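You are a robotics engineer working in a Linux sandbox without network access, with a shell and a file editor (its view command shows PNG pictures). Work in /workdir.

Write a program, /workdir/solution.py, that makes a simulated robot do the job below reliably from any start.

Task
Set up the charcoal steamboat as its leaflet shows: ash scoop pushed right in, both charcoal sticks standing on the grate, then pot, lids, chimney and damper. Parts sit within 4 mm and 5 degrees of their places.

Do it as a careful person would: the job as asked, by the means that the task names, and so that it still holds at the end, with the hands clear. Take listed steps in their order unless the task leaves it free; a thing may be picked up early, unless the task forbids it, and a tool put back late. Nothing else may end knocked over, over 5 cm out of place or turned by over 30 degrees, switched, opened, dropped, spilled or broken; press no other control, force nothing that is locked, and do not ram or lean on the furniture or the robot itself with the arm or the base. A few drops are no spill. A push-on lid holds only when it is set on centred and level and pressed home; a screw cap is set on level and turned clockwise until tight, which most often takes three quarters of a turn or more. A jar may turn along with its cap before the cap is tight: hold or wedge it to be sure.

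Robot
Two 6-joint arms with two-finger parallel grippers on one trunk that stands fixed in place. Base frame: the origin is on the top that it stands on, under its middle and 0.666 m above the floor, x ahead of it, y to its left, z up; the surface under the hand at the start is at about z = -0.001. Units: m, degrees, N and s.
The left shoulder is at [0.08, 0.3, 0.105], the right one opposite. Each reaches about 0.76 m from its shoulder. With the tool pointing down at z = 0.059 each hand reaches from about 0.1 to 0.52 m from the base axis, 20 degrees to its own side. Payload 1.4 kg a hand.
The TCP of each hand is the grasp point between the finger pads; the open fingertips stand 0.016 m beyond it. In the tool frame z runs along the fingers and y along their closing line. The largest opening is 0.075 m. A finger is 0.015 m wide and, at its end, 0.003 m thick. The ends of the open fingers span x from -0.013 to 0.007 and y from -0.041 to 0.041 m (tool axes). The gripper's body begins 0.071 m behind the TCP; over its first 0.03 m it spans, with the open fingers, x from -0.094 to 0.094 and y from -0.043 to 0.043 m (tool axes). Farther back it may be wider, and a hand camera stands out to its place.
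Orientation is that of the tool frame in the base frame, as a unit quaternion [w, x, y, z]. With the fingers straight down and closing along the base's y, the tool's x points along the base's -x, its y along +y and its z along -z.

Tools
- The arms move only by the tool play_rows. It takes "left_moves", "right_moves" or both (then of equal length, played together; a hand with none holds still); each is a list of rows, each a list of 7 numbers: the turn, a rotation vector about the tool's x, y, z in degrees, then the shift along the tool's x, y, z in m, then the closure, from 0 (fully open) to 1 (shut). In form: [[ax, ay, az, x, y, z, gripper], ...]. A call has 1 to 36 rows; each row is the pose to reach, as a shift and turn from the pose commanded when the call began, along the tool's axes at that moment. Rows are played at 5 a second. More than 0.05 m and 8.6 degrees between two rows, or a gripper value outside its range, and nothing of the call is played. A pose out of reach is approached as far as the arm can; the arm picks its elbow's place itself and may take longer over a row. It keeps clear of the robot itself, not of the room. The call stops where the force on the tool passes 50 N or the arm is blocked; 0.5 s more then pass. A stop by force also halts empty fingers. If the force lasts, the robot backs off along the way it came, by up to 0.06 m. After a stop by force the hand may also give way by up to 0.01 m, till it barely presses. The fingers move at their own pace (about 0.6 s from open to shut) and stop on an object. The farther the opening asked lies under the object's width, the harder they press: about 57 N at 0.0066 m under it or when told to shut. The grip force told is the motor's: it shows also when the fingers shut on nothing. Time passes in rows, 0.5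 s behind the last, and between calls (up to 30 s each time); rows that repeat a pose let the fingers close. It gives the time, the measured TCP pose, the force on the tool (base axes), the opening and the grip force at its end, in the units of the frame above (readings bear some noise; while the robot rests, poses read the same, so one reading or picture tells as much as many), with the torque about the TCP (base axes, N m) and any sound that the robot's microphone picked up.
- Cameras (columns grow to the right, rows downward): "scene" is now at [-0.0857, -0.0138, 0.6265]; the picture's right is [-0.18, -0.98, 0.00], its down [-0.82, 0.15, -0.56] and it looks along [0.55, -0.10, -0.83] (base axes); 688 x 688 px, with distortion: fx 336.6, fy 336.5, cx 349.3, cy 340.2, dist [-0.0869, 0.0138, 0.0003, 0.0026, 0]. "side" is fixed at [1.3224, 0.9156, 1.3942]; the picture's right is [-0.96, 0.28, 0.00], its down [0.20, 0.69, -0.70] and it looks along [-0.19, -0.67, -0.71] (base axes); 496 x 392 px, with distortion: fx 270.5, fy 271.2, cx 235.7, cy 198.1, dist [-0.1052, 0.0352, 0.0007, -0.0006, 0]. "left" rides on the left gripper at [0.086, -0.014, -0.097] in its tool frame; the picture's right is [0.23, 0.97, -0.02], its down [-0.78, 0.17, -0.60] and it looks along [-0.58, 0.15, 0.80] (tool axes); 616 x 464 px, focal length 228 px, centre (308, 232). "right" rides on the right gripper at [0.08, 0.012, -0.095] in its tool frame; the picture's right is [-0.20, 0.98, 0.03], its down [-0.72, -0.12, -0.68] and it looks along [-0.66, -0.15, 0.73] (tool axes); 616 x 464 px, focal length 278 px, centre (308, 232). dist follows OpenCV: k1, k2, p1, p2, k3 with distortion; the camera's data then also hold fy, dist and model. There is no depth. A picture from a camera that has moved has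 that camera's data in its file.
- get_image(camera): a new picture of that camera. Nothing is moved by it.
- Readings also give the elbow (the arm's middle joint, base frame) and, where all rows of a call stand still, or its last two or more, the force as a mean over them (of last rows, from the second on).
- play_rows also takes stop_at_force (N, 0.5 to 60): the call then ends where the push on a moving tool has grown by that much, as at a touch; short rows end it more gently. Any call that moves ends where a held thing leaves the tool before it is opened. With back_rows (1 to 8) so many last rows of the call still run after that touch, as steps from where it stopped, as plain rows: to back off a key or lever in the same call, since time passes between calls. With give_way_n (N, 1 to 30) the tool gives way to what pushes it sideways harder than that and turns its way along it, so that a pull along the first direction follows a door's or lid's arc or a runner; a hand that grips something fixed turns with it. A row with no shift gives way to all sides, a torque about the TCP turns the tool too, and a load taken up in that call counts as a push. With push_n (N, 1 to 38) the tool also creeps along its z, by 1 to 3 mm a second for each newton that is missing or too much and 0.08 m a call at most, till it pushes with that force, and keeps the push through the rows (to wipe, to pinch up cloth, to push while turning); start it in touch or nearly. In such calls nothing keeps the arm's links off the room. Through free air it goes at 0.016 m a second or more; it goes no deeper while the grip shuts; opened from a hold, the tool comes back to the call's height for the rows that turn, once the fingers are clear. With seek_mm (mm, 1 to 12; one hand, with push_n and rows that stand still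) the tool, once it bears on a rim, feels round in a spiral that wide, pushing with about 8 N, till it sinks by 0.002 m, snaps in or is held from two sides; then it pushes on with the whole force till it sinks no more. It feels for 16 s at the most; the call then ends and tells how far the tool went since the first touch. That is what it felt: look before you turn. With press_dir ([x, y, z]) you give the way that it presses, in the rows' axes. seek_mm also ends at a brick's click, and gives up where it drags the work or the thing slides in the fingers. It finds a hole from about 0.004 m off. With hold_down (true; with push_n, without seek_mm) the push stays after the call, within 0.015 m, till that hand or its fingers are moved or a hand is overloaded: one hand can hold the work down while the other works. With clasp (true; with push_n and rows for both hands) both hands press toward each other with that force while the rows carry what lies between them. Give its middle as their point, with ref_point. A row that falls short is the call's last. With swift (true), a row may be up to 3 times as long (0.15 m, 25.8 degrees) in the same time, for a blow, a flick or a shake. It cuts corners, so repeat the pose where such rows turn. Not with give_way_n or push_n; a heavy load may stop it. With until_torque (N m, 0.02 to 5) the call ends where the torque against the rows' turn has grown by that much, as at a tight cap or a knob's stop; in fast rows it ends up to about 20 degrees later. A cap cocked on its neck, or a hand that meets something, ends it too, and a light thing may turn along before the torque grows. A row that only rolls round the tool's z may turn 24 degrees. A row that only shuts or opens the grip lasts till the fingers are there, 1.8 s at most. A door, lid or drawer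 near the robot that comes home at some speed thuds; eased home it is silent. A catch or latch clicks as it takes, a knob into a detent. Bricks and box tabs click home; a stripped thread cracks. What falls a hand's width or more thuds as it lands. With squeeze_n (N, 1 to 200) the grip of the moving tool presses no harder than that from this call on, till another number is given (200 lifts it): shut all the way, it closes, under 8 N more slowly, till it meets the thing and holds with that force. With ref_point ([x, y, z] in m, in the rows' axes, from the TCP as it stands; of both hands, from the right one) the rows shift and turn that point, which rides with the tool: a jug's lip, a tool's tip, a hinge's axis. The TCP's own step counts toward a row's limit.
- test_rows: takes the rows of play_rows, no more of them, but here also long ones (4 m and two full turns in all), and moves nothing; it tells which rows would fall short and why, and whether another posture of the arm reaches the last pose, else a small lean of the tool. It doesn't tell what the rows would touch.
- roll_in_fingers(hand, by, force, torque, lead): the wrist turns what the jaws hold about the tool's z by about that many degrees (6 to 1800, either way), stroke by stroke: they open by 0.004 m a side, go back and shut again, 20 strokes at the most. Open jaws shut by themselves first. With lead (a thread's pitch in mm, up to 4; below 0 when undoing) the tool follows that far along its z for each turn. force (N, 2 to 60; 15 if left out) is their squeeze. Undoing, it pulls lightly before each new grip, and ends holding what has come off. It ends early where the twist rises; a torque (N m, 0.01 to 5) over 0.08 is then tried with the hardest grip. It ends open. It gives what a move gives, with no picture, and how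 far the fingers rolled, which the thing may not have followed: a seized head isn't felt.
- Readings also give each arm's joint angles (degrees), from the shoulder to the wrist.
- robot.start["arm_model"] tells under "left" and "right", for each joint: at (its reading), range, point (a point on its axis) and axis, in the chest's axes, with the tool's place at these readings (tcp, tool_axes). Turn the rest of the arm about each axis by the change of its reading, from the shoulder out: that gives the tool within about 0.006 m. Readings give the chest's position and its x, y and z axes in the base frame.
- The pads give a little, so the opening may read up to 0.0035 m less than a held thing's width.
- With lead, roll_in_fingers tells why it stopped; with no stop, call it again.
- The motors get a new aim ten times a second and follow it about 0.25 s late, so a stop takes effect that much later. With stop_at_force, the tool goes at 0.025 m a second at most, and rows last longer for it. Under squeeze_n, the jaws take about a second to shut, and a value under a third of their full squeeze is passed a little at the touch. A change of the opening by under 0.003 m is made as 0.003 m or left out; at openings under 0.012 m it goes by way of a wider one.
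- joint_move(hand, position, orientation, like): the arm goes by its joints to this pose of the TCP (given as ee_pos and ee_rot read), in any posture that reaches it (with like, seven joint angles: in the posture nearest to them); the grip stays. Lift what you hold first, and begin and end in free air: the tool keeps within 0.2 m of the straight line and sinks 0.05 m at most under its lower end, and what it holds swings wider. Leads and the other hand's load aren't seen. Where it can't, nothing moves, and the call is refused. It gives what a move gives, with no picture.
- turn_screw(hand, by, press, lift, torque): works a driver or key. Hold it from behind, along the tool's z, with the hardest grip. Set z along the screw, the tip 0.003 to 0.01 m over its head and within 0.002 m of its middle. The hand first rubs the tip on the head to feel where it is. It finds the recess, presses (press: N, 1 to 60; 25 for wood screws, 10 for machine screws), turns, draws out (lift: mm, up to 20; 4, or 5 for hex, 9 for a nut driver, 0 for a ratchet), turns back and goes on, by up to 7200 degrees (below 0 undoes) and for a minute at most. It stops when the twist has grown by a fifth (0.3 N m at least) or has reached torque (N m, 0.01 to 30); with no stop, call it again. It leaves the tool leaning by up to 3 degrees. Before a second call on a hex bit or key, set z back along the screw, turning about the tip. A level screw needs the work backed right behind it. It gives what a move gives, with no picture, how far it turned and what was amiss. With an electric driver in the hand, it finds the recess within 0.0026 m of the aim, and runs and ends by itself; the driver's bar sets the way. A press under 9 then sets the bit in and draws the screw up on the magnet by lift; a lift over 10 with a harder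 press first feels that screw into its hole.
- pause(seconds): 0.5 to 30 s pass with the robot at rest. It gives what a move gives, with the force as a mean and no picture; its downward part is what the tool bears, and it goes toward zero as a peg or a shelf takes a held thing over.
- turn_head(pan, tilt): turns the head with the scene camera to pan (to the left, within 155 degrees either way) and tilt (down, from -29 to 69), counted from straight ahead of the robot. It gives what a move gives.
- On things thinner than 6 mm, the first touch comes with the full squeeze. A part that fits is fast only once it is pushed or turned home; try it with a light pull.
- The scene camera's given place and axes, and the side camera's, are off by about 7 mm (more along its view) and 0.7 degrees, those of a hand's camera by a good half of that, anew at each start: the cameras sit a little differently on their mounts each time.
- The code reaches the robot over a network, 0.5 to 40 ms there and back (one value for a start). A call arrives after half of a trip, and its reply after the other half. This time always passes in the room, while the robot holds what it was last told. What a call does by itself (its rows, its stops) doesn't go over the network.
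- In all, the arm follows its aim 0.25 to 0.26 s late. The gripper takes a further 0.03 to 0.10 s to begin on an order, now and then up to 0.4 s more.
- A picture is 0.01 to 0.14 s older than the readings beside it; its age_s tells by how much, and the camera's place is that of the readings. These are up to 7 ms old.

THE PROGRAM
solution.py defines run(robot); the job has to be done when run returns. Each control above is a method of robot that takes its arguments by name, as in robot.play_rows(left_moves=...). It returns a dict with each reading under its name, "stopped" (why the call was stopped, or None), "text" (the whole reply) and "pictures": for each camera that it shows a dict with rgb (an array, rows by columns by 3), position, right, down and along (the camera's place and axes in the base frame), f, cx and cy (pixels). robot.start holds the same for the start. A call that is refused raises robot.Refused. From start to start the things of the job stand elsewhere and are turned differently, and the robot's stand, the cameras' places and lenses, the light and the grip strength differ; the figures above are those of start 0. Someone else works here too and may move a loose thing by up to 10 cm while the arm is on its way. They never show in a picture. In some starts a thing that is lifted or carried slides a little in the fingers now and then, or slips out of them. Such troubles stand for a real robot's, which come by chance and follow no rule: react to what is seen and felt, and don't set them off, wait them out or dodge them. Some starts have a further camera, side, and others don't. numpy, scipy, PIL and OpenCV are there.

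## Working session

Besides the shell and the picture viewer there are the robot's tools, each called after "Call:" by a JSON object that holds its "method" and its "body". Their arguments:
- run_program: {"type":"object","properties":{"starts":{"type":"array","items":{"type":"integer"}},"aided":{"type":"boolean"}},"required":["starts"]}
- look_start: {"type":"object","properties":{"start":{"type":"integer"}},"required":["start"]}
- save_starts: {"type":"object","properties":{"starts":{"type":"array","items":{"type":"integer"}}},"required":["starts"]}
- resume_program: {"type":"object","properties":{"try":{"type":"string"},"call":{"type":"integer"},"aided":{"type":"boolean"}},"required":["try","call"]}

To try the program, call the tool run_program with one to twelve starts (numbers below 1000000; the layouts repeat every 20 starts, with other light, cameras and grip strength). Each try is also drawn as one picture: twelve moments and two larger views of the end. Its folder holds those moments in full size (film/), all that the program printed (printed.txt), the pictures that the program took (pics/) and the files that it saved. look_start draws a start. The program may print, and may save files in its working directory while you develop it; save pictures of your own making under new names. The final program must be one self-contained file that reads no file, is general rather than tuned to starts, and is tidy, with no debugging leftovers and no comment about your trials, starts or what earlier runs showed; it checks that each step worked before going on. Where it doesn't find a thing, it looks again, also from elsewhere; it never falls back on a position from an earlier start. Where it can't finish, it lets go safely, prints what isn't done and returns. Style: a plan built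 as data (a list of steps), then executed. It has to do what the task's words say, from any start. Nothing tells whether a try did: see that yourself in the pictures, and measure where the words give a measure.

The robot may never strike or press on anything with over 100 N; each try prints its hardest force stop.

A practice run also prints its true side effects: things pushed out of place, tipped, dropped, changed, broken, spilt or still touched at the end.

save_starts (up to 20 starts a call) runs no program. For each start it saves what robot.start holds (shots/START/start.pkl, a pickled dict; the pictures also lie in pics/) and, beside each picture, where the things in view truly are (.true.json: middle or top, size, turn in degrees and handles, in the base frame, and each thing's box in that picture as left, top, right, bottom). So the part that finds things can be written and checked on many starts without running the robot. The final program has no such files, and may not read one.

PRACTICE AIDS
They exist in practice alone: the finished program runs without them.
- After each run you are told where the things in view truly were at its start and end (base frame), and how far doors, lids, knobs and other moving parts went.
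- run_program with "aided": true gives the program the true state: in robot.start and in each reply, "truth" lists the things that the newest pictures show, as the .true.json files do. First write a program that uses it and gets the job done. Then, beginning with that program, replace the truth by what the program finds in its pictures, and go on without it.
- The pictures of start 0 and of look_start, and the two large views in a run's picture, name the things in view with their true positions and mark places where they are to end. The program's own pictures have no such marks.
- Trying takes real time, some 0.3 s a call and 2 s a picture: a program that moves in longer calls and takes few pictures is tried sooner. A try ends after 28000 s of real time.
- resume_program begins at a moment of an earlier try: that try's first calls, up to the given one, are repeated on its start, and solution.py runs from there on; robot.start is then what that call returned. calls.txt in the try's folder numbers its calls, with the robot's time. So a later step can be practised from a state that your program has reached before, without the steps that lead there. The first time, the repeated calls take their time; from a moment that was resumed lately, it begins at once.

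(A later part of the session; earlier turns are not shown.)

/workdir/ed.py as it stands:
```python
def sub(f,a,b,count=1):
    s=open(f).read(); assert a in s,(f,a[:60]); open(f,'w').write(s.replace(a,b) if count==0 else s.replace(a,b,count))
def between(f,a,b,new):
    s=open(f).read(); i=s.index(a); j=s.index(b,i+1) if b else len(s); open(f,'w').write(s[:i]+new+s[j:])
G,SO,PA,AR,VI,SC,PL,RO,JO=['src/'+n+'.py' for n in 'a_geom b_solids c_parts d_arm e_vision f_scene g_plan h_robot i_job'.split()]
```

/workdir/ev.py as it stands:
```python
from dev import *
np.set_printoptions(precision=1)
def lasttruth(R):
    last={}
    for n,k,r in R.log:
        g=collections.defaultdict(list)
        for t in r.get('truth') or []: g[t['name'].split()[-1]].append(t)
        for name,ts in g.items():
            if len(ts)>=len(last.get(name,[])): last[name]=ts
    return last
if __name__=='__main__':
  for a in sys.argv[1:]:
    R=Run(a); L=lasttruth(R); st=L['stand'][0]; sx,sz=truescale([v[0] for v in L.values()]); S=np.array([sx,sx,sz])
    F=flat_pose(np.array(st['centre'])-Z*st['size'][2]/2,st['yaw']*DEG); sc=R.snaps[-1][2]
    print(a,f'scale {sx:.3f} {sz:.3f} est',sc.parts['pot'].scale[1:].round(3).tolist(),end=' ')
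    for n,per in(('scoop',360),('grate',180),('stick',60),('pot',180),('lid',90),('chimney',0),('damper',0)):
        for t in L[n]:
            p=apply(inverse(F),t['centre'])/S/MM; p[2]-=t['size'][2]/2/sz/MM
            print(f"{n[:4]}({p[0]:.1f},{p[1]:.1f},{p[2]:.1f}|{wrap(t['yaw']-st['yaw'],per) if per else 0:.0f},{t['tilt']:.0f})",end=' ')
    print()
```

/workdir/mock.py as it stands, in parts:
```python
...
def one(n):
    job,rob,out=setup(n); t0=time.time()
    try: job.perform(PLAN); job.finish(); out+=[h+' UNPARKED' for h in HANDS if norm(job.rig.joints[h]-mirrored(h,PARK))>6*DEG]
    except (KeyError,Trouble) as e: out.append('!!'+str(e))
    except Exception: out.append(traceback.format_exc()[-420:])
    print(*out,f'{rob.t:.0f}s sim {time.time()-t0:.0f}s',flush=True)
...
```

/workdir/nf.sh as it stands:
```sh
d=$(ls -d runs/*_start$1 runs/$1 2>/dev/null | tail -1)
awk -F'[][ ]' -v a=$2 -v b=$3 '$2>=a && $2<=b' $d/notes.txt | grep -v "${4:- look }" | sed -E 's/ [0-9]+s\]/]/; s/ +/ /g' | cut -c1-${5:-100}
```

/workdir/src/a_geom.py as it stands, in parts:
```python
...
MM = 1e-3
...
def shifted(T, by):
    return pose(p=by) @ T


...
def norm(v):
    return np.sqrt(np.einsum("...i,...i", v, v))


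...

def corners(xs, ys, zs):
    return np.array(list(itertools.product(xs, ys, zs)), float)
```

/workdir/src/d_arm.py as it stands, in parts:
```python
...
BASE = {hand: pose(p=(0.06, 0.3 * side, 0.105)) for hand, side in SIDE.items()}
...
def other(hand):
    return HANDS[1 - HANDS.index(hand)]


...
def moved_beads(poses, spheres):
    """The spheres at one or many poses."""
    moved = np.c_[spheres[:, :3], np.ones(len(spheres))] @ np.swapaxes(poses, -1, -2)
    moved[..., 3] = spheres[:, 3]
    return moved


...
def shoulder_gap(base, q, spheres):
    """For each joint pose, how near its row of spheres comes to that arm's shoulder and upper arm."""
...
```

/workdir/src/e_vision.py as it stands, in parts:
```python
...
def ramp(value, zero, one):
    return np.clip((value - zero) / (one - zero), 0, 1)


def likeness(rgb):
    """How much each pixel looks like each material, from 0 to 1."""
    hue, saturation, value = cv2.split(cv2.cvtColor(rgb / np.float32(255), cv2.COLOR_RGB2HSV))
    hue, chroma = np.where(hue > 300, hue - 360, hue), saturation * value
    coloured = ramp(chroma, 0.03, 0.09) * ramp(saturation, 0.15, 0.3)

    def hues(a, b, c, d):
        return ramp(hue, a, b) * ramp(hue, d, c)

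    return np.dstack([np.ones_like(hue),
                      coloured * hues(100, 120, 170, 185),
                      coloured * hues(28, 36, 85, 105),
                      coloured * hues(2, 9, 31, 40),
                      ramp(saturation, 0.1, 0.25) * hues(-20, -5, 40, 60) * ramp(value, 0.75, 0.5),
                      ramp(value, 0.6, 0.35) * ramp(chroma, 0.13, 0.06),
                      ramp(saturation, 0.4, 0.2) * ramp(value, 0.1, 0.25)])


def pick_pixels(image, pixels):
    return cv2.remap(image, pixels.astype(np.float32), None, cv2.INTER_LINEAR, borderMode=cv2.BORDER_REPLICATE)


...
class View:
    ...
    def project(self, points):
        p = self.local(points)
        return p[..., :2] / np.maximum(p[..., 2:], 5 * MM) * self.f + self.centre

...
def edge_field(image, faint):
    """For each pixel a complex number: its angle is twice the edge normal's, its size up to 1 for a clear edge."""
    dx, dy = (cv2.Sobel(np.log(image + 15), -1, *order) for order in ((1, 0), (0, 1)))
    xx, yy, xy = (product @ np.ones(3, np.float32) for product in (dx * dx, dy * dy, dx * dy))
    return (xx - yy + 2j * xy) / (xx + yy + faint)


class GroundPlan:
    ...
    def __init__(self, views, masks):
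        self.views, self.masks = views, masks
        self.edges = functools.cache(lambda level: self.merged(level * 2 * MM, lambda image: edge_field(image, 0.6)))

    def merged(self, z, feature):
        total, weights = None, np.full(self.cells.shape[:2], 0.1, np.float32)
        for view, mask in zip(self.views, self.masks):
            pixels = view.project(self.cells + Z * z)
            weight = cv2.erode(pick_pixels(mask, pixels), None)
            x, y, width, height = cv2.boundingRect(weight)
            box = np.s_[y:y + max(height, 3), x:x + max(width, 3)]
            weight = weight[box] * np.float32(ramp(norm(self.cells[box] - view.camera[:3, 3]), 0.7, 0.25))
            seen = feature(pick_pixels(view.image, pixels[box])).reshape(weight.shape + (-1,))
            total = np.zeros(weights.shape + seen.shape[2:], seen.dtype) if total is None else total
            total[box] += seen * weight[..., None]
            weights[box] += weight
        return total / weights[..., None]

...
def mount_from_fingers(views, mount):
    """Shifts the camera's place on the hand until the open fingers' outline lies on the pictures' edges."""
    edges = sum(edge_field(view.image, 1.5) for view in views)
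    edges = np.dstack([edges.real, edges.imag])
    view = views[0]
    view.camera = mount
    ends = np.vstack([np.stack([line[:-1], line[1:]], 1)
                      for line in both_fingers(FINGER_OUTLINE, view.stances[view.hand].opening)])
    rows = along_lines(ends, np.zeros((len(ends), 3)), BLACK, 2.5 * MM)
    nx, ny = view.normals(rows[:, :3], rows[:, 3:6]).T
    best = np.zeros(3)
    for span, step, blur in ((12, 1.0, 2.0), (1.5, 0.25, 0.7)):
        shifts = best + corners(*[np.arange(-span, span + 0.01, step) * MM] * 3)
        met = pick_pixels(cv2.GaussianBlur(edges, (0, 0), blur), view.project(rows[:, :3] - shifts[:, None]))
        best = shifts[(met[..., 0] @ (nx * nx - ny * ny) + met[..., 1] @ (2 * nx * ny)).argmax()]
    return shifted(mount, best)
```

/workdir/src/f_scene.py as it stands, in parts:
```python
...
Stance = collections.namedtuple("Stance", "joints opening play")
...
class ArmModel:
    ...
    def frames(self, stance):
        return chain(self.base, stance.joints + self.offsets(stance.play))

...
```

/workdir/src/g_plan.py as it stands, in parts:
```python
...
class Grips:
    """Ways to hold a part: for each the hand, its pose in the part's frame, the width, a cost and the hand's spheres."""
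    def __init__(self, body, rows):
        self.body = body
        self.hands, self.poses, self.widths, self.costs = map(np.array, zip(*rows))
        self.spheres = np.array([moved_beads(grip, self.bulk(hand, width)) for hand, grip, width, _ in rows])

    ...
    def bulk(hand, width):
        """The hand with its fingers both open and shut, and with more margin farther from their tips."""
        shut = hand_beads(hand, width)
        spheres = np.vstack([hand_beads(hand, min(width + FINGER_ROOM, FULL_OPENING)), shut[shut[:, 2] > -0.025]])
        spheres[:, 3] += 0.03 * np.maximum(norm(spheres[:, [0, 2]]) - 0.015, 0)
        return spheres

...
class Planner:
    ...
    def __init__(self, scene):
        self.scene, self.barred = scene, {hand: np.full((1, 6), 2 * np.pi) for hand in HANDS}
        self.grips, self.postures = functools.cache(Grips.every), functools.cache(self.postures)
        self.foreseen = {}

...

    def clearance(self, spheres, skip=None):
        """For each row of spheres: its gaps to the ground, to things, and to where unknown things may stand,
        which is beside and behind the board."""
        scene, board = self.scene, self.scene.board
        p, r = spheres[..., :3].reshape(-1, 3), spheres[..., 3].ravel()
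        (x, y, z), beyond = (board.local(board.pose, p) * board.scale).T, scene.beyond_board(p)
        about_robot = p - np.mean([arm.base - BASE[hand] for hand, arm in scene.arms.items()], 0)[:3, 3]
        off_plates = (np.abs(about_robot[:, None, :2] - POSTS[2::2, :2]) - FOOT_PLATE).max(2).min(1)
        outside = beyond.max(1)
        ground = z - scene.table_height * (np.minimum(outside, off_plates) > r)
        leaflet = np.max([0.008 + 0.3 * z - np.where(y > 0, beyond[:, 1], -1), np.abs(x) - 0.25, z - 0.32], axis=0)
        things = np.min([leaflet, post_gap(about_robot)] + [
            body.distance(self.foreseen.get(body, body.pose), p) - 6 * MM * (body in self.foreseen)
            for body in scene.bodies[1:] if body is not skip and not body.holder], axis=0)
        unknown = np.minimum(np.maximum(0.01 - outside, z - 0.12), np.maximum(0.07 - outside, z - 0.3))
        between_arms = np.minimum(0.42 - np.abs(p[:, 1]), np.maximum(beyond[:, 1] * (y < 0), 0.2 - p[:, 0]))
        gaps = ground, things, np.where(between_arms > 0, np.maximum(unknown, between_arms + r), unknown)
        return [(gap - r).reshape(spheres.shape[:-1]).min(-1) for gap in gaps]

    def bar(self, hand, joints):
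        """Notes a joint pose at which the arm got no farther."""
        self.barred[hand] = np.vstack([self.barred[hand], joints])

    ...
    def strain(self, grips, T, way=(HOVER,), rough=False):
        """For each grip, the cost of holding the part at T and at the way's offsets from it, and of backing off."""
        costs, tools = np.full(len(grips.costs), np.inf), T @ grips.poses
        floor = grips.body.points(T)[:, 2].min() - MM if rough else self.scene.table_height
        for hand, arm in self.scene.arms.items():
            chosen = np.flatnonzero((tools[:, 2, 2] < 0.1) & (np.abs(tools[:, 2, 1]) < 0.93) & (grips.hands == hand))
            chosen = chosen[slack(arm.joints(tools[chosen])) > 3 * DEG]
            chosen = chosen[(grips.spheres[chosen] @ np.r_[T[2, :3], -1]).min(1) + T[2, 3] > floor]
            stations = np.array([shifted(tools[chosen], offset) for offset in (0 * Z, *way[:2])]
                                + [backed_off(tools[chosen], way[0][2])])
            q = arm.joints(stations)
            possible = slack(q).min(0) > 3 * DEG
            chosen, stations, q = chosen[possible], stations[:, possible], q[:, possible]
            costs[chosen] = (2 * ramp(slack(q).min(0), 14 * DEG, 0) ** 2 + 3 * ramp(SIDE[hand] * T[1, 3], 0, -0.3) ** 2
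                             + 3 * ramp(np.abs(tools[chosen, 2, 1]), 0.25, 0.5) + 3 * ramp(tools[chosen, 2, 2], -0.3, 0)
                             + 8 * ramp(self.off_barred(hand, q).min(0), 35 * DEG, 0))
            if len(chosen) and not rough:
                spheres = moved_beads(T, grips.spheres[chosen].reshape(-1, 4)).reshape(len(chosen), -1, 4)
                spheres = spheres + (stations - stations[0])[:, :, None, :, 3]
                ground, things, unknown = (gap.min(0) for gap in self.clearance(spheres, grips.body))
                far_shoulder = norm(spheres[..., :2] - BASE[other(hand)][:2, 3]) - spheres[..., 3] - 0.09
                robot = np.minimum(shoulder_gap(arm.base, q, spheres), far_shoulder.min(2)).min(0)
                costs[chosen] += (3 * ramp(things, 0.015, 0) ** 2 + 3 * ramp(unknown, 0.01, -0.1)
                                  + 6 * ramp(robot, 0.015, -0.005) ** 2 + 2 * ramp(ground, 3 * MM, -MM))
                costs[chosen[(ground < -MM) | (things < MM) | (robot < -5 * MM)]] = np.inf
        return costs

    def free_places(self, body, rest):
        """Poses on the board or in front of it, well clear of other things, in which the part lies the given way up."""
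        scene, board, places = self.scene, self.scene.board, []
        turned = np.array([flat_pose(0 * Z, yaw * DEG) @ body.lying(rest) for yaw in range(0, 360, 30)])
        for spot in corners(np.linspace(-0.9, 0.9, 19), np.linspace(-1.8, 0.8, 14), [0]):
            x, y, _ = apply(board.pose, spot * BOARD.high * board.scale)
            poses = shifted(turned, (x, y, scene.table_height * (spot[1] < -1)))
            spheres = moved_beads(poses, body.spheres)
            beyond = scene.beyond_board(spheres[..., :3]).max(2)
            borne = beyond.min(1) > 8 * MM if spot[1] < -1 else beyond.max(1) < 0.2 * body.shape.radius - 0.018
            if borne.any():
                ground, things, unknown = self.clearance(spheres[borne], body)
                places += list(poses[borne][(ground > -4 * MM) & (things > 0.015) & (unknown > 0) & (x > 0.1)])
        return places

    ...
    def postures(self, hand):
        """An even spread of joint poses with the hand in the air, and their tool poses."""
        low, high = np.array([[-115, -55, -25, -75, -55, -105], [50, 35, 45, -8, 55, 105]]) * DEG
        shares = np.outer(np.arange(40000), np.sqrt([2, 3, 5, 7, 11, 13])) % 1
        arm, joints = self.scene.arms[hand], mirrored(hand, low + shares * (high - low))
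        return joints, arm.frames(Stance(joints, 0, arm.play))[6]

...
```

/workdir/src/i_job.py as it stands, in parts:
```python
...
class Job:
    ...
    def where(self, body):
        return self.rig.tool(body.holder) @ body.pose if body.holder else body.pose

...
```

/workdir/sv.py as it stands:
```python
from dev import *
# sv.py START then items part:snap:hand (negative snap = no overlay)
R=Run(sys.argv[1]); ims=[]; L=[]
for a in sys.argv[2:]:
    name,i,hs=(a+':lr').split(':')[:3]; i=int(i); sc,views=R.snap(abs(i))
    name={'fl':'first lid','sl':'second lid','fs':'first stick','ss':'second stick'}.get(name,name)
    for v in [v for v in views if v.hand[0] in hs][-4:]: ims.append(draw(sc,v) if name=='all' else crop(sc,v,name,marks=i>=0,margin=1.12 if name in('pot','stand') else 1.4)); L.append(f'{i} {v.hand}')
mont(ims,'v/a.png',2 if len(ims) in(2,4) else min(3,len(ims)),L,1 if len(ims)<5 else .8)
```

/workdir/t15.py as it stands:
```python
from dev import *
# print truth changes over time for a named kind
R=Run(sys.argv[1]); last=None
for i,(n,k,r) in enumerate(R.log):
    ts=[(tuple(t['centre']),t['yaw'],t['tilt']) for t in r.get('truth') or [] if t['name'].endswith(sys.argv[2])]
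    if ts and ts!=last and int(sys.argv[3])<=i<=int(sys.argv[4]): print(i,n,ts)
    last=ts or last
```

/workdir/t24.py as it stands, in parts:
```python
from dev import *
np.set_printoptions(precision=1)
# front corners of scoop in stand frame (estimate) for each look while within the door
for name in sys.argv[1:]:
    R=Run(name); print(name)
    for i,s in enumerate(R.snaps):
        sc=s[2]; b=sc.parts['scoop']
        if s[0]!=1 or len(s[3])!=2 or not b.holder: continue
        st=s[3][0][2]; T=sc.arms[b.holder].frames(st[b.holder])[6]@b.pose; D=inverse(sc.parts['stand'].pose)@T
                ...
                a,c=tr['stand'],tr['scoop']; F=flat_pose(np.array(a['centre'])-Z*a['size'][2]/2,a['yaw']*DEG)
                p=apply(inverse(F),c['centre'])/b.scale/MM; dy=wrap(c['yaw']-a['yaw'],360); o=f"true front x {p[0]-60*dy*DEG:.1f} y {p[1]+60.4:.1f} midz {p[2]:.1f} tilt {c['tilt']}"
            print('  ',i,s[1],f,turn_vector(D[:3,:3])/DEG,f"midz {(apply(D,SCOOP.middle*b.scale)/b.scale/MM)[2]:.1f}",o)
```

```bash
cd /workdir && cat > e1.py <<'E'
from ed import *
sub(G,'''def corners(xs, ys, zs):
    return np.array(list(itertools.product(xs, ys, zs)), float)
''','''def corners(xs, ys, zs):
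    return np.array(list(itertools.product(xs, ys, zs)), float)


def in_batches(function, rows):
    """Applies a function to many rows in little memory."""
    return np.concatenate([function(batch) for batch in np.array_split(rows, len(rows) // 5000 + 1)])
''')
between(PL,"    def clearance(self","        (x, y, z), beyond =",'''    def clearance(self, spheres, skip=None):
        """The least of each kind of gap, for each row of spheres."""
        gaps = in_batches(lambda batch: self.gaps(batch[:, :3], batch[:, 3], skip), spheres.reshape(-1, 4))
        return gaps.T.reshape(3, *spheres.shape[:-1]).min(-1)

    def gaps(self, p, r, skip):
        """From spheres to the ground, to things, and to where unknown things may stand: beside and behind the board."""
        scene, board = self.scene, self.scene.board
''')
between(PL,"        gaps = ground, things, np.where(between_arms","\n    def bar(",'''        unknown = np.where(between_arms > 0, np.maximum(unknown, between_arms + r), unknown)
        return np.c_[ground - r, things - r, unknown - r]
''')
sub(PL,"return joints, arm.frames(Stance(joints, 0, arm.play))[6]","return joints, in_batches(lambda batch: np.float32(arm.frames(Stance(batch, 0, arm.play))[6]), joints)")
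sub(PL,"self.spheres = np.array([moved_beads(grip, self.bulk(hand, width)) for hand, grip, width, _ in rows])","self.spheres = np.array([np.float32(moved_beads(T, self.bulk(hand, width))) for hand, T, width, _ in rows])")
sub(PL,"functools.cache(Grips.every)","functools.lru_cache(2)(Grips.every)")
sub(PL,"chosen = chosen[(grips.spheres[chosen] @ np.r_[T[2, :3], -1]).min(1) + T[2, 3] > floor]","chosen = chosen[(grips.spheres[chosen] @ np.float32([*T[2, :3], -1])).min(1) + T[2, 3] > floor]")
between(PL,"            if len(chosen) and not rough:","    def free_places",'''            for batch in (np.s_[i:i + 50] for i in range(0, len(chosen), 50) if not rough):
                shifts = (stations - stations[0])[:, batch, None, :, 3]
                spheres = moved_beads(T, grips.spheres[chosen[batch]].reshape(-1, 4)).reshape(shifts.shape[1], -1, 4)
                costs[chosen[batch]] += self.crowding(hand, q[:, batch], spheres + shifts, grips.body)
        return costs

    def crowding(self, hand, joints, spheres, skip):
        """The cost of the hand's spheres coming near things, for each grip at the worst of its stations."""
        ground, things, unknown = self.clearance(spheres, skip).min(1)
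        far_shoulder = norm(spheres[..., :2] - BASE[other(hand)][:2, 3]) - spheres[..., 3] - 0.09
        robot = np.minimum(shoulder_gap(self.scene.arms[hand].base, joints, spheres), far_shoulder.min(2)).min(0)
        cost = (3 * ramp(things, 0.015, 0) ** 2 + 3 * ramp(unknown, 0.01, -0.1)
                + 6 * ramp(robot, 0.015, -0.005) ** 2 + 2 * ramp(ground, 3 * MM, -MM))
        return np.where((ground < -MM) | (things < MM) | (robot < -5 * MM), np.inf, cost)

''')
between(VI,"        self.views, self.masks = views, masks\n","    def merged",'''        self.views, self.masks, self.levels = views, masks, {}

    def edges(self, level):
        if level not in self.levels:
            self.levels = dict(list(self.levels.items())[-24:])
            self.levels[level] = self.merged(level * self.CELL, lambda image: edge_field(image, 0.6))
        return self.levels[level]

''')
sub(VI,"pixels = view.project(self.cells + Z * z)","pixels = np.concatenate([np.float32(view.project(rows + Z * z)) for rows in np.array_split(self.cells, 20)])")
E
python e1.py; time python t29.py
```

```text
base 92
views 50
survey [50, 200] 323
{'grips': 14, 'strain': 13, 'postures': 16, 'route': 16} 26 323 {'pot': (664, 277, 4), 'first lid': (760, 277, 4), 'second lid': (760, 277, 4), 'grate': (784, 277, 4), 'scoop': (246, 277, 4), 'chimney': (1608, 277, 4), 'damper': (1512, 277, 4), 'first stick': (1344, 277, 4), 'second stick': (1344, 277, 4)}
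real	2m35.155s
user	2m34.210s
sys	0m0.406s
```

```bash
cd /workdir && cat > e1.py <<'E'
from ed import *
sub(VI,"            self.levels = dict(list(self.levels.items())[-24:])\n","")
sub(G,"def in_batches(function, rows):","def in_batches(function, rows, size=5000):"); sub(G,"len(rows) // 5000 + 1","len(rows) // size + 1")
between(VI,"    best = np.zeros(3)\n","    return shifted(mount, best)",'''    best = np.zeros(3)

    def scores(field, shifts):
        met = pick_pixels(field, view.project(rows[:, :3] - shifts[:, None]))
        return met[..., 0] @ (nx * nx - ny * ny) + met[..., 1] @ (2 * nx * ny)

    for span, step, blur in ((12, 1.0, 2.0), (1.5, 0.25, 0.7)):
        tried = best + corners(*[np.arange(-span, span + 0.01, step) * MM] * 3)
        best = tried[in_batches(functools.partial(scores, cv2.GaussianBlur(edges, (0, 0), blur)), tried, 500).argmax()]
''')
E
python e1.py; sed -i 's/^job,rob,out=setup/if len(sys.argv)>1: sys.exit()\njob,rob,out=setup/' t29.py; time python t29.py s; timeout 500 python mock.py 20 21 29 39; python ev.py 42 46 48 51 53 56 57 58 59 | sed 's/scale.*\] //; s/,[0-9.]*|/|/g'; grep "TROUBLE\|RETREAT\|SUSPECT\|stopped" runs/019*/notes.txt | cut -c15-130
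```

```text
base 91
views 50
survey [50, 120] 235
== 20 sc:r-0/2v3 gr:r10/0v9 st:l45/3v0 st:l30/2v1 po:l30/0v2 li:r30/1v1 li:r20/0v2 ch:r40/1v2 da:r30/2v1 282s sim 51s
== 21 sc:r10/2v2 gr:l10/0v1 st:l30/2v1 st:l20/1v1 po:l30/0v2 li:r20/2v1 li:r40/3v2 ch:r40/0v1 da:l50/4v1 310s sim 71s
== 29 sc:r20/2v2 gr:r20/0v8 st:l30/2v1 st:l65/9v2 po:l40/1v3 li:r30/0v0 li:r30/1v2 ch:r50/1v2 da:r45/2v1 304s sim 102s
== 39 sc:r-0/2v4 gr:l10/0v2 st:l20/2v1 st:l-10/3v3 po:l20/0v3 li:r30/0v0 li:r30/1v4 ch:r30/0v2 da:l-10/7v7 da:l30/1v1 322s sim 157s
42 scoo(0.8,-39.6|0,0) grat(0.9,1.1|1,0) stic(21.3,0.6|1,0) stic(-18.6,1.8|0,0) pot(-1.1,0.9|0,0) lid(47.8,0.8|0,0) lid(-52.9,-0.4|1,0) chim(-1.1,0.9|0,0) damp(-0.1,1.0|0,0) 
46 scoo(0.6,-40.2|0,0) grat(-1.1,-0.9|0,0) stic(-20.6,-0.3|-2,180) stic(21.5,-1.9|0,0) pot(-1.0,0.1|1,0) lid(-50.5,-0.7|0,0) lid(47.3,-0.0|0,0) chim(-1.0,0.1|0,0) damp(-2.0,0.2|0,0) 
48 scoo(-1.5,-39.9|0,0) grat(-1.1,-0.9|0,0) stic(-20.5,-0.2|-1,0) stic(19.6,0.2|-1,0) pot(-0.9,1.1|-1,0) lid(47.9,0.7|0,0) lid(-51.6,1.6|0,0) chim(-0.9,1.1|0,0) damp(0.1,1.0|0,0) 
51 scoo(-0.4,-39.8|0,0) grat(-1.0,0.9|0,0) stic(21.3,0.9|-2,0) stic(-19.5,1.2|-1,180) pot(-1.0,0.9|0,0) lid(-50.5,0.4|0,0) lid(49.3,1.4|0,0) chim(-0.2,1.9|0,0) damp(-1.2,2.8|0,0) 
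53 scoo(-2.0,-39.6|0,0) grat(0.0,0.0|0,0) stic(19.8,-1.5|-2,0) stic(-19.7,-0.6|-1,0) pot(-1.1,-0.1|0,0) lid(48.3,-1.3|0,0) lid(-50.5,1.1|-1,0) chim(-1.1,-0.1|0,0) damp(-1.1,-0.1|0,0) 
56 scoo(1.0,-39.0|0,0) grat(0.0,0.0|1,0) stic(18.9,0.6|1,0) stic(-21.0,1.8|-1,0) pot(1.2,1.0|0,0) lid(50.1,1.2|1,0) lid(-48.8,0.9|0,0) chim(1.3,2.1|0,0) damp(0.2,2.2|0,0) 
57 scoo(-1.0,-39.8|1,0) grat(0.0,-0.0|0,0) stic(-19.9,0.5|-2,180) stic(20.8,0.5|1,0) pot(-0.1,0.9|0,0) lid(49.0,1.5|0,0) lid(-51.1,1.2|0,0) chim(-0.1,1.9|0,0) damp(0.8,1.9|0,0) 
58 scoo(-1.0,-39.5|0,0) grat(1.1,-0.1|0,0) stic(-20.8,1.1|0,180) stic(22.0,-0.1|-1,0) pot(-1.0,1.2|1,0) lid(-49.5,0.4|0,0) lid(48.4,0.8|0,0) chim(0.1,1.1|0,0) damp(1.2,2.1|0,0) 
59 scoo(-0.2,-39.9|0,0) grat(-0.1,-1.0|1,0) stic(20.9,-0.2|-1,0) stic(-20.9,0.2|0,0) pot(-0.1,-1.0|0,0) lid(47.9,-0.0|1,0) lid(-49.8,0.3|0,0) chim(0.1,1.0|0,0) damp(1.1,0.9|0,0) 
42/notes.txt:[98 277s]   SUSPECT first stick 0.0 92 True
42/notes.txt:[98 277s] TROUBLE the first stick isn't where it was
44/notes.txt:[52 141s] RETREAT [-55.5   1.7  -0.2] [ 0.  -0.8  0. ]
46/notes.txt:[232 732s]   SUSPECT second lid 0.0 167 True
46/notes.txt:[232 733s] TROUBLE the second lid isn't where it was
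51/notes.txt:[247 692s]   SUSPECT first lid 0.0 177 True
51/notes.txt:[247 692s] TROUBLE the first lid isn't where it was
53/notes.txt:[48 164s] RETREAT [-63.1   5.3   0.7] [0. 1. 0.]
53/notes.txt:[59 206s] RETREAT [-63.6   6.   -0.6] [-0.2 -1.8  0. ]
53/notes.txt:[72 256s] RETREAT [-63.8   5.   -0.3] [0.2 2.  0. ]
53/notes.txt:[84 313s] RETREAT [-63.7   4.9   1.8] [0.2 2.  0. ]
53/notes.txt:[86 328s] TROUBLE the scoop doesn't go home
53/notes.txt:[144 497s]   SUSPECT grate 0.1 106 True
53/notes.txt:[144 498s] TROUBLE the grate isn't where it was
57/notes.txt:[27 98s]   SUSPECT stand 0.2 68 True
57/notes.txt:[234 680s]   SUSPECT first lid 0.2 34 True
58/notes.txt:[28 97s]   SUSPECT scoop 0.1 161 True
58/notes.txt:[28 97s] TROUBLE the scoop isn't where it was
58/notes.txt:[94 260s] RETREAT [-55.3  -4.1   0.1] [0. 1. 0.]
real	0m30.423s
user	0m29.356s
sys	0m0.407s
```

```bash
cd /workdir && python t24.py 53 58 | cut -c1-120 | sed 's/true front//; s/  */ /g'; grep "MOVE scoop" runs/019_start5[38]/notes.txt | cut -c1-110; sh nf.sh 53 38 60
```

```text
53
 14 48 [ 0.1 -48. 13. ] [-0.9 -0.1 -0.3] midz 26.7 x 6.3 y -51.4 midz 33.6 tilt 3
 20 59 [ -0.8 -48.7 11.5] [-1. 0.4 -0.6] midz 25.4 x 5.2 y -51.5 midz 32.5 tilt 3
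 28 72 [ 0.1 -48.7 11.8] [-1. 0.5 -0.4] midz 25.7 x 6.3 y -51.3 midz 32.5 tilt 4
 34 84 [ 0.3 -48.4 14.3] [-0.1 -0.1 -1. ] midz 27.2 x 8.4 y -51.3 midz 34.8 tilt 6
 56 124 [ -0.2 -43.5 13.7] [-0.2 0.5 0. ] midz 26.7 x -0.8 y -42.7 midz 26.8 tilt 2
 58 127 [ -0.7 -33.6 14.7] [ 0. 0.5 -0.3] midz 27.4 x -1.7 y -32.9 midz 27.9 tilt 2
58
 40 85 [ -1.6 -43.6 16.2] [0.3 0.3 0. ] midz 28.6 x -1.0 y -42.8 midz 29.1 tilt 1
 42 88 [ -1.8 -42.5 15.6] [0.2 0.3 0.1] midz 28.2 x -1.0 y -41.7 midz 27.9 tilt 1
 44 91 [ 0.4 -43.3 14.6] [0.2 0.2 0. ] midz 27.2 x 1.2 y -42.9 midz 26.8 tilt 1
 46 94 [ 0.9 -39.5 12.2] [-1.1 0.2 -0.2] midz 26.3 x 1.4 y -38.5 midz 26.8 tilt 1
 52 106 [ -1. -45.2 13.2] [-0.2 -0.3 0.1] midz 26.2 x -0.0 y -45.0 midz 26.8 tilt 0
 54 109 [ 0.2 -42.9 13. ] [-0.2 -0.3 -0.2] midz 26.0 x 1.2 y -41.8 midz 25.6 tilt 0
 56 112 [ -0.2 -42.9 13.7] [ 0.1 0.1 -0.2] midz 26.4 x 0.1 y -41.8 midz 26.8 tilt 1
 58 115 [ -2.3 -31.8 14.2] [ 0.2 0.6 -0.1] midz 26.9 x -1.5 y -30.7 midz 26.8 tilt 1
runs/019_start53/notes.txt:[24 71s] MOVE scoop right cost 2.2 to [236.5 -68.7  10.5] tilt -10.0 width 18.5 sla
runs/019_start53/notes.txt:[102 392s] MOVE scoop right cost 1.9 to [236.9 -70.   10.6] tilt 20.0 width 18.5 sl
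runs/019_start58/notes.txt:[24 68s] MOVE scoop right cost 4.1 to [152.1  15.7  -9.5] tilt 10.0 width 15.4 slan
runs/019_start58/notes.txt:[34 132s] MOVE scoop right cost 4.2 to [ 131.1 -149.8   -9. ] tilt 20.0 width 15.4 
runs/019_start58/notes.txt:[57 190s] MOVE scoop right cost 1.9 to [253.1 -11.5  10.7] tilt 20.0 width 18.5 sla
[40] glide right [ -0.9 -0.9 -58.3] left [0.9 1.3 0. ] 0.4
[42] line up [-1.2 -0.3 -1.8] 1.1
[43] glide right [ 0.9 0.8 -0. ] left [0.2 0.3 0.3] 0.4
[45] line up [-0.5 0.1 -1.2] 0.6
[46] glide right [12.2 -1.1 -0.7] left [ 2.3 0.3 -0.5] 0.9
[48] line up [-3.8 0.2 -1.1] 1.0
[48] RETREAT [-63.1 5.3 0.7] [0. 1. 0.]
[49] glide right [-8.9 0.6 -0. ] left [-0.9 0.1 0.3] 0.3
[50] glide right [ 0.4 1.2 58.6] left [-0.9 -0.6 1.4] 0.8
[53] glide right [-3.2 -1.5 6.1] left [ 0.3 -0.5 -0. ] 0.4
[54] glide right [ 2.1 0.3 -63.4] left [ 0.8 0.1 -2.6] 0.2
[56] line up [-0.9 1. 0.6] 0.9
[57] glide right [12.5 -1.7 -3. ] left [ 3.2 -0.4 0.2] 1.1
[59] line up [-4.3 -0.2 -2.3] 1.3
[59] RETREAT [-63.6 6. -0.6] [-0.2 -1.8 0. ]
[60] glide right [-8.7 0.9 3.3] left [-1.4 -0.4 1.5] 0.3
```

```bash
cd /workdir && sh nf.sh 53 24 42 "zzz" 150; python t15.py 53 scoop 24 42; python sv.py 53 scoop:6 scoop:12 all:12:l; python -c "
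import cv2; im=cv2.imread('v/a.png'); cv2.imwrite('v/a.png',cv2.resize(im,None,fx=.8,fy=.8,interpolation=cv2.INTER_AREA))"
```

```text
[24] look 0 l r boar:8/9 stan:9/7 pot:7/9 fid:-/9 sid:-/9 grat:9/9 scoo:-/8 chim:9/8 damp:8/6 ftic:8/-
[24] MOVE scoop right cost 2.2 to [236.5 -68.7 10.5] tilt -10.0 width 18.5 slant 0.0 0.0
[28] look 2 r boar:9 stan:9 fid:7 sid:7 scoo:7 chim:8
[30] glide right [-0.5 1. -9.6] left [-0.2 0. -0.2] 0.2
[31] glide right [ -0.2 0. -30.2] left [-0.6 0.4 -0.3] 0.2
[32] look 4 r boar:9 stan:9 fid:4 sid:9 scoo:6
[33] opening 18.6 for 18.5
[34] glide right [ 0. 0. 40.] left [-1.2 -0.2 0.9] 0.2
[35] look 6 r boar:9 stan:9 fid:6 sid:9 scoo*:8 chim:8
[39] look 8 l r boar:9/7 stan:9/8 pot:-/8 fid:9/- sid:8/- scoo*:3/5 chim:8/8 damp:9/6 stic:8/-
[40] glide right [ -0.9 -0.9 -58.3] left [0.9 1.3 0. ] 0.4
[42] look 10 l r boar:9/8 stan:9/8 pot:-/8 fid:9/- sid:8/- scoo*:3/4 chim:8/- damp:9/- stic:8/-
[42] line up [-1.2 -0.3 -1.8] 1.1
33 play_rows [((0.224, -0.19, 0.055), 83.0, 0)]
35 play_rows [((0.17, -0.086, 0.099), -110.0, 1)]
36 play_rows [((0.159, -0.066, 0.091), -96.0, 2)]
39 play_rows [((0.158, -0.068, 0.034), -97.0, 3)]
42 play_rows [((0.159, -0.068, 0.034), -97.0, 3)]
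```

View /workdir/v/a.png

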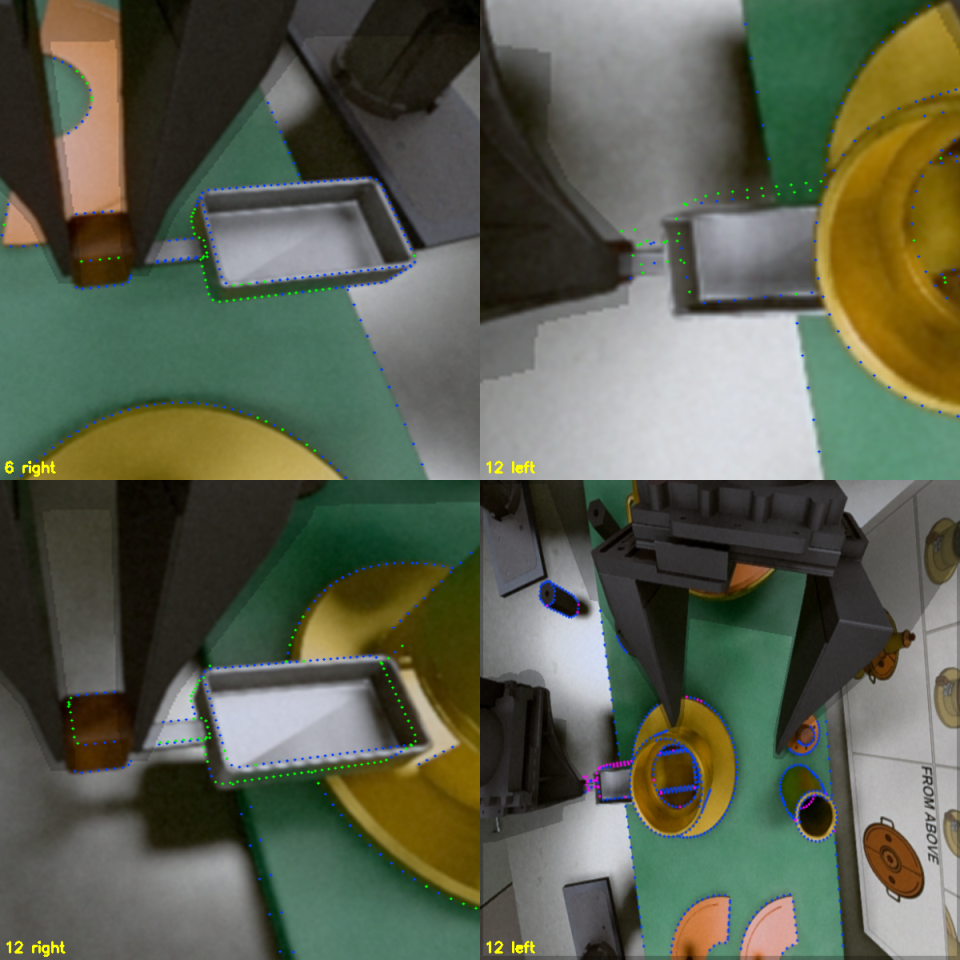

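```bash
cd /workdir && RUNS="017_start29 016_start35 016_start39 017_start26 018_start40 018_start41 018_start43 018_start47 018_start49 018_start52 018_start54 019_start42 019_start46 019_start48 019_start51 019_start53 019_start56 019_start57 019_start58 019_start59"; echo $RUNS > v/runs; python t18.py scoop $RUNS; sed -i 's/ramp(saturation, 0.4, 0.2) \* ramp(value, 0.1, 0.25)\])/np.maximum(ramp(saturation, 0.4, 0.2), ramp(chroma, 0.06, 0.03))])/' src/e_vision.py; python t18.py scoop $RUNS; X='
SCOOP.solids.append(Marks([[(a,b,z),(c,d,z)] for z in (2,) for a,b,c,d in ((-17,-9,-17,57),(17,-9,17,57),(-16,-10.3,16,-10.3),(-16,58.6,16,58.6))]))' python t18.py scoop $RUNS
```

```text
scoop held 314 rms xy z yaw tilt [1.15, 1.41, 0.56, 1.23] mean z -0.9 max [4.5 6.4 2.2 3. ]
scoop free 26 rms xy z yaw tilt [0.85, 0.65, 0.49, 0.89] mean z -0.3 max [2.  1.4 2.  2.1]
scoop held 314 rms xy z yaw tilt [0.89, 1.06, 0.52, 1.3] mean z -0.8 max [2.8 3.3 1.8 2.9]
scoop free 26 rms xy z yaw tilt [0.88, 0.69, 0.5, 1.01] mean z -0.3 max [2.  1.5 1.8 2.2]
scoop held 314 rms xy z yaw tilt [0.89, 1.06, 0.52, 1.3] mean z -0.8 max [2.8 3.3 1.8 2.9]
scoop free 26 rms xy z yaw tilt [0.88, 0.69, 0.5, 1.01] mean z -0.3 max [2.  1.5 1.8 2.2]
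```

```bash
cd /workdir && RUNS=$(cat v/runs); for p in "18.8,1.6,17.7" "18.8,2.2,17.7" "18.6,1.6,17.4"; do echo $p; X="
w,t,h=$p
zs=(.4,h); y0,y1=-12.1,60.4
SCOOP.solids[:1]=[Hull(corners((-w+t,w-t),(y0+t,y1-t),(.6,2)),STEEL)]+[Hull(np.vstack([corners([s*w],(y0+2,y1-2),zs),corners([s*(w-t)],(y0+.3,y1-.3),zs)]),STEEL) for s in (1,-1)]+[Hull(corners((-w+t,w-t),ys,zs),STEEL) for ys in ((y0,y0+t),(y1-t,y1))]" python t18.py scoop $RUNS; done
```

```text
18.8,1.6,17.7
scoop held 314 rms xy z yaw tilt [0.92, 1.08, 0.47, 1.25] mean z -0.7 max [3.8 6.4 1.7 3.1]
scoop free 26 rms xy z yaw tilt [0.89, 0.58, 0.37, 0.94] mean z -0.2 max [2.1 1.4 1.2 1.9]
18.8,2.2,17.7
scoop held 314 rms xy z yaw tilt [0.91, 1.04, 0.53, 1.21] mean z -0.7 max [2.7 3.3 2.3 2.9]
scoop free 26 rms xy z yaw tilt [0.86, 0.62, 0.35, 1.29] mean z -0.2 max [1.7 1.4 1.2 3.9]
18.6,1.6,17.4
scoop held 314 rms xy z yaw tilt [0.95, 0.98, 0.48, 1.24] mean z -0.5 max [3.9 6.5 1.9 3.8]
scoop free 26 rms xy z yaw tilt [0.88, 0.55, 0.4, 1.02] mean z -0.1 max [2.  1.3 1.1 2. ]
```

```bash
cd /workdir && ls && wc -l src/*.py && cat build.py
```

```text
ba.py
build.py
crop.py
dev.py
e1.py
e2.py
ed.py
ev.py
kfit.py
mock.py
mock2.py
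mock3.py
mont.py
nf.sh
off.py
old
pics
refine.py
rt.py
runs
shapes0.py
shapes1.py
shots
solution.py
src
start0
sv.py
t1.py
t10.py
t11.py
t12.py
t13.py
t14.py
t15.py
t16.py
t17.py
t18.py
t19.py
t2.py
t20.py
t21.py
t22.py
t23.py
t24.py
t25.py
t26.py
t27.py
t28.py
t29.py
t3.py
t4.py
t5.py
t6.py
t7.py
t8.py
t9.py
tail.py
v
   103 src/a_geom.py
   150 src/b_solids.py
   106 src/c_parts.py
   116 src/d_arm.py
   167 src/e_vision.py
   461 src/f_scene.py
   307 src/g_plan.py
   191 src/h_robot.py
   400 src/i_job.py
  2001 total
import glob,sys
s=''.join(open(f).read() for f in sorted(glob.glob('src/?_*.py')))
if 'final' in sys.argv: s=''.join(l for l in s.splitlines(True) if '# DEV' not in l)
else: s+=open('tail.py').read()+f"\nMAXCALLS={sys.argv[1] if len(sys.argv)>1 else 900}\nDROPS={sys.argv[2:]}\n"
open('solution.py','w').write(s); compile(s,'solution.py','exec'); print(len(s.splitlines()),'lines')
```

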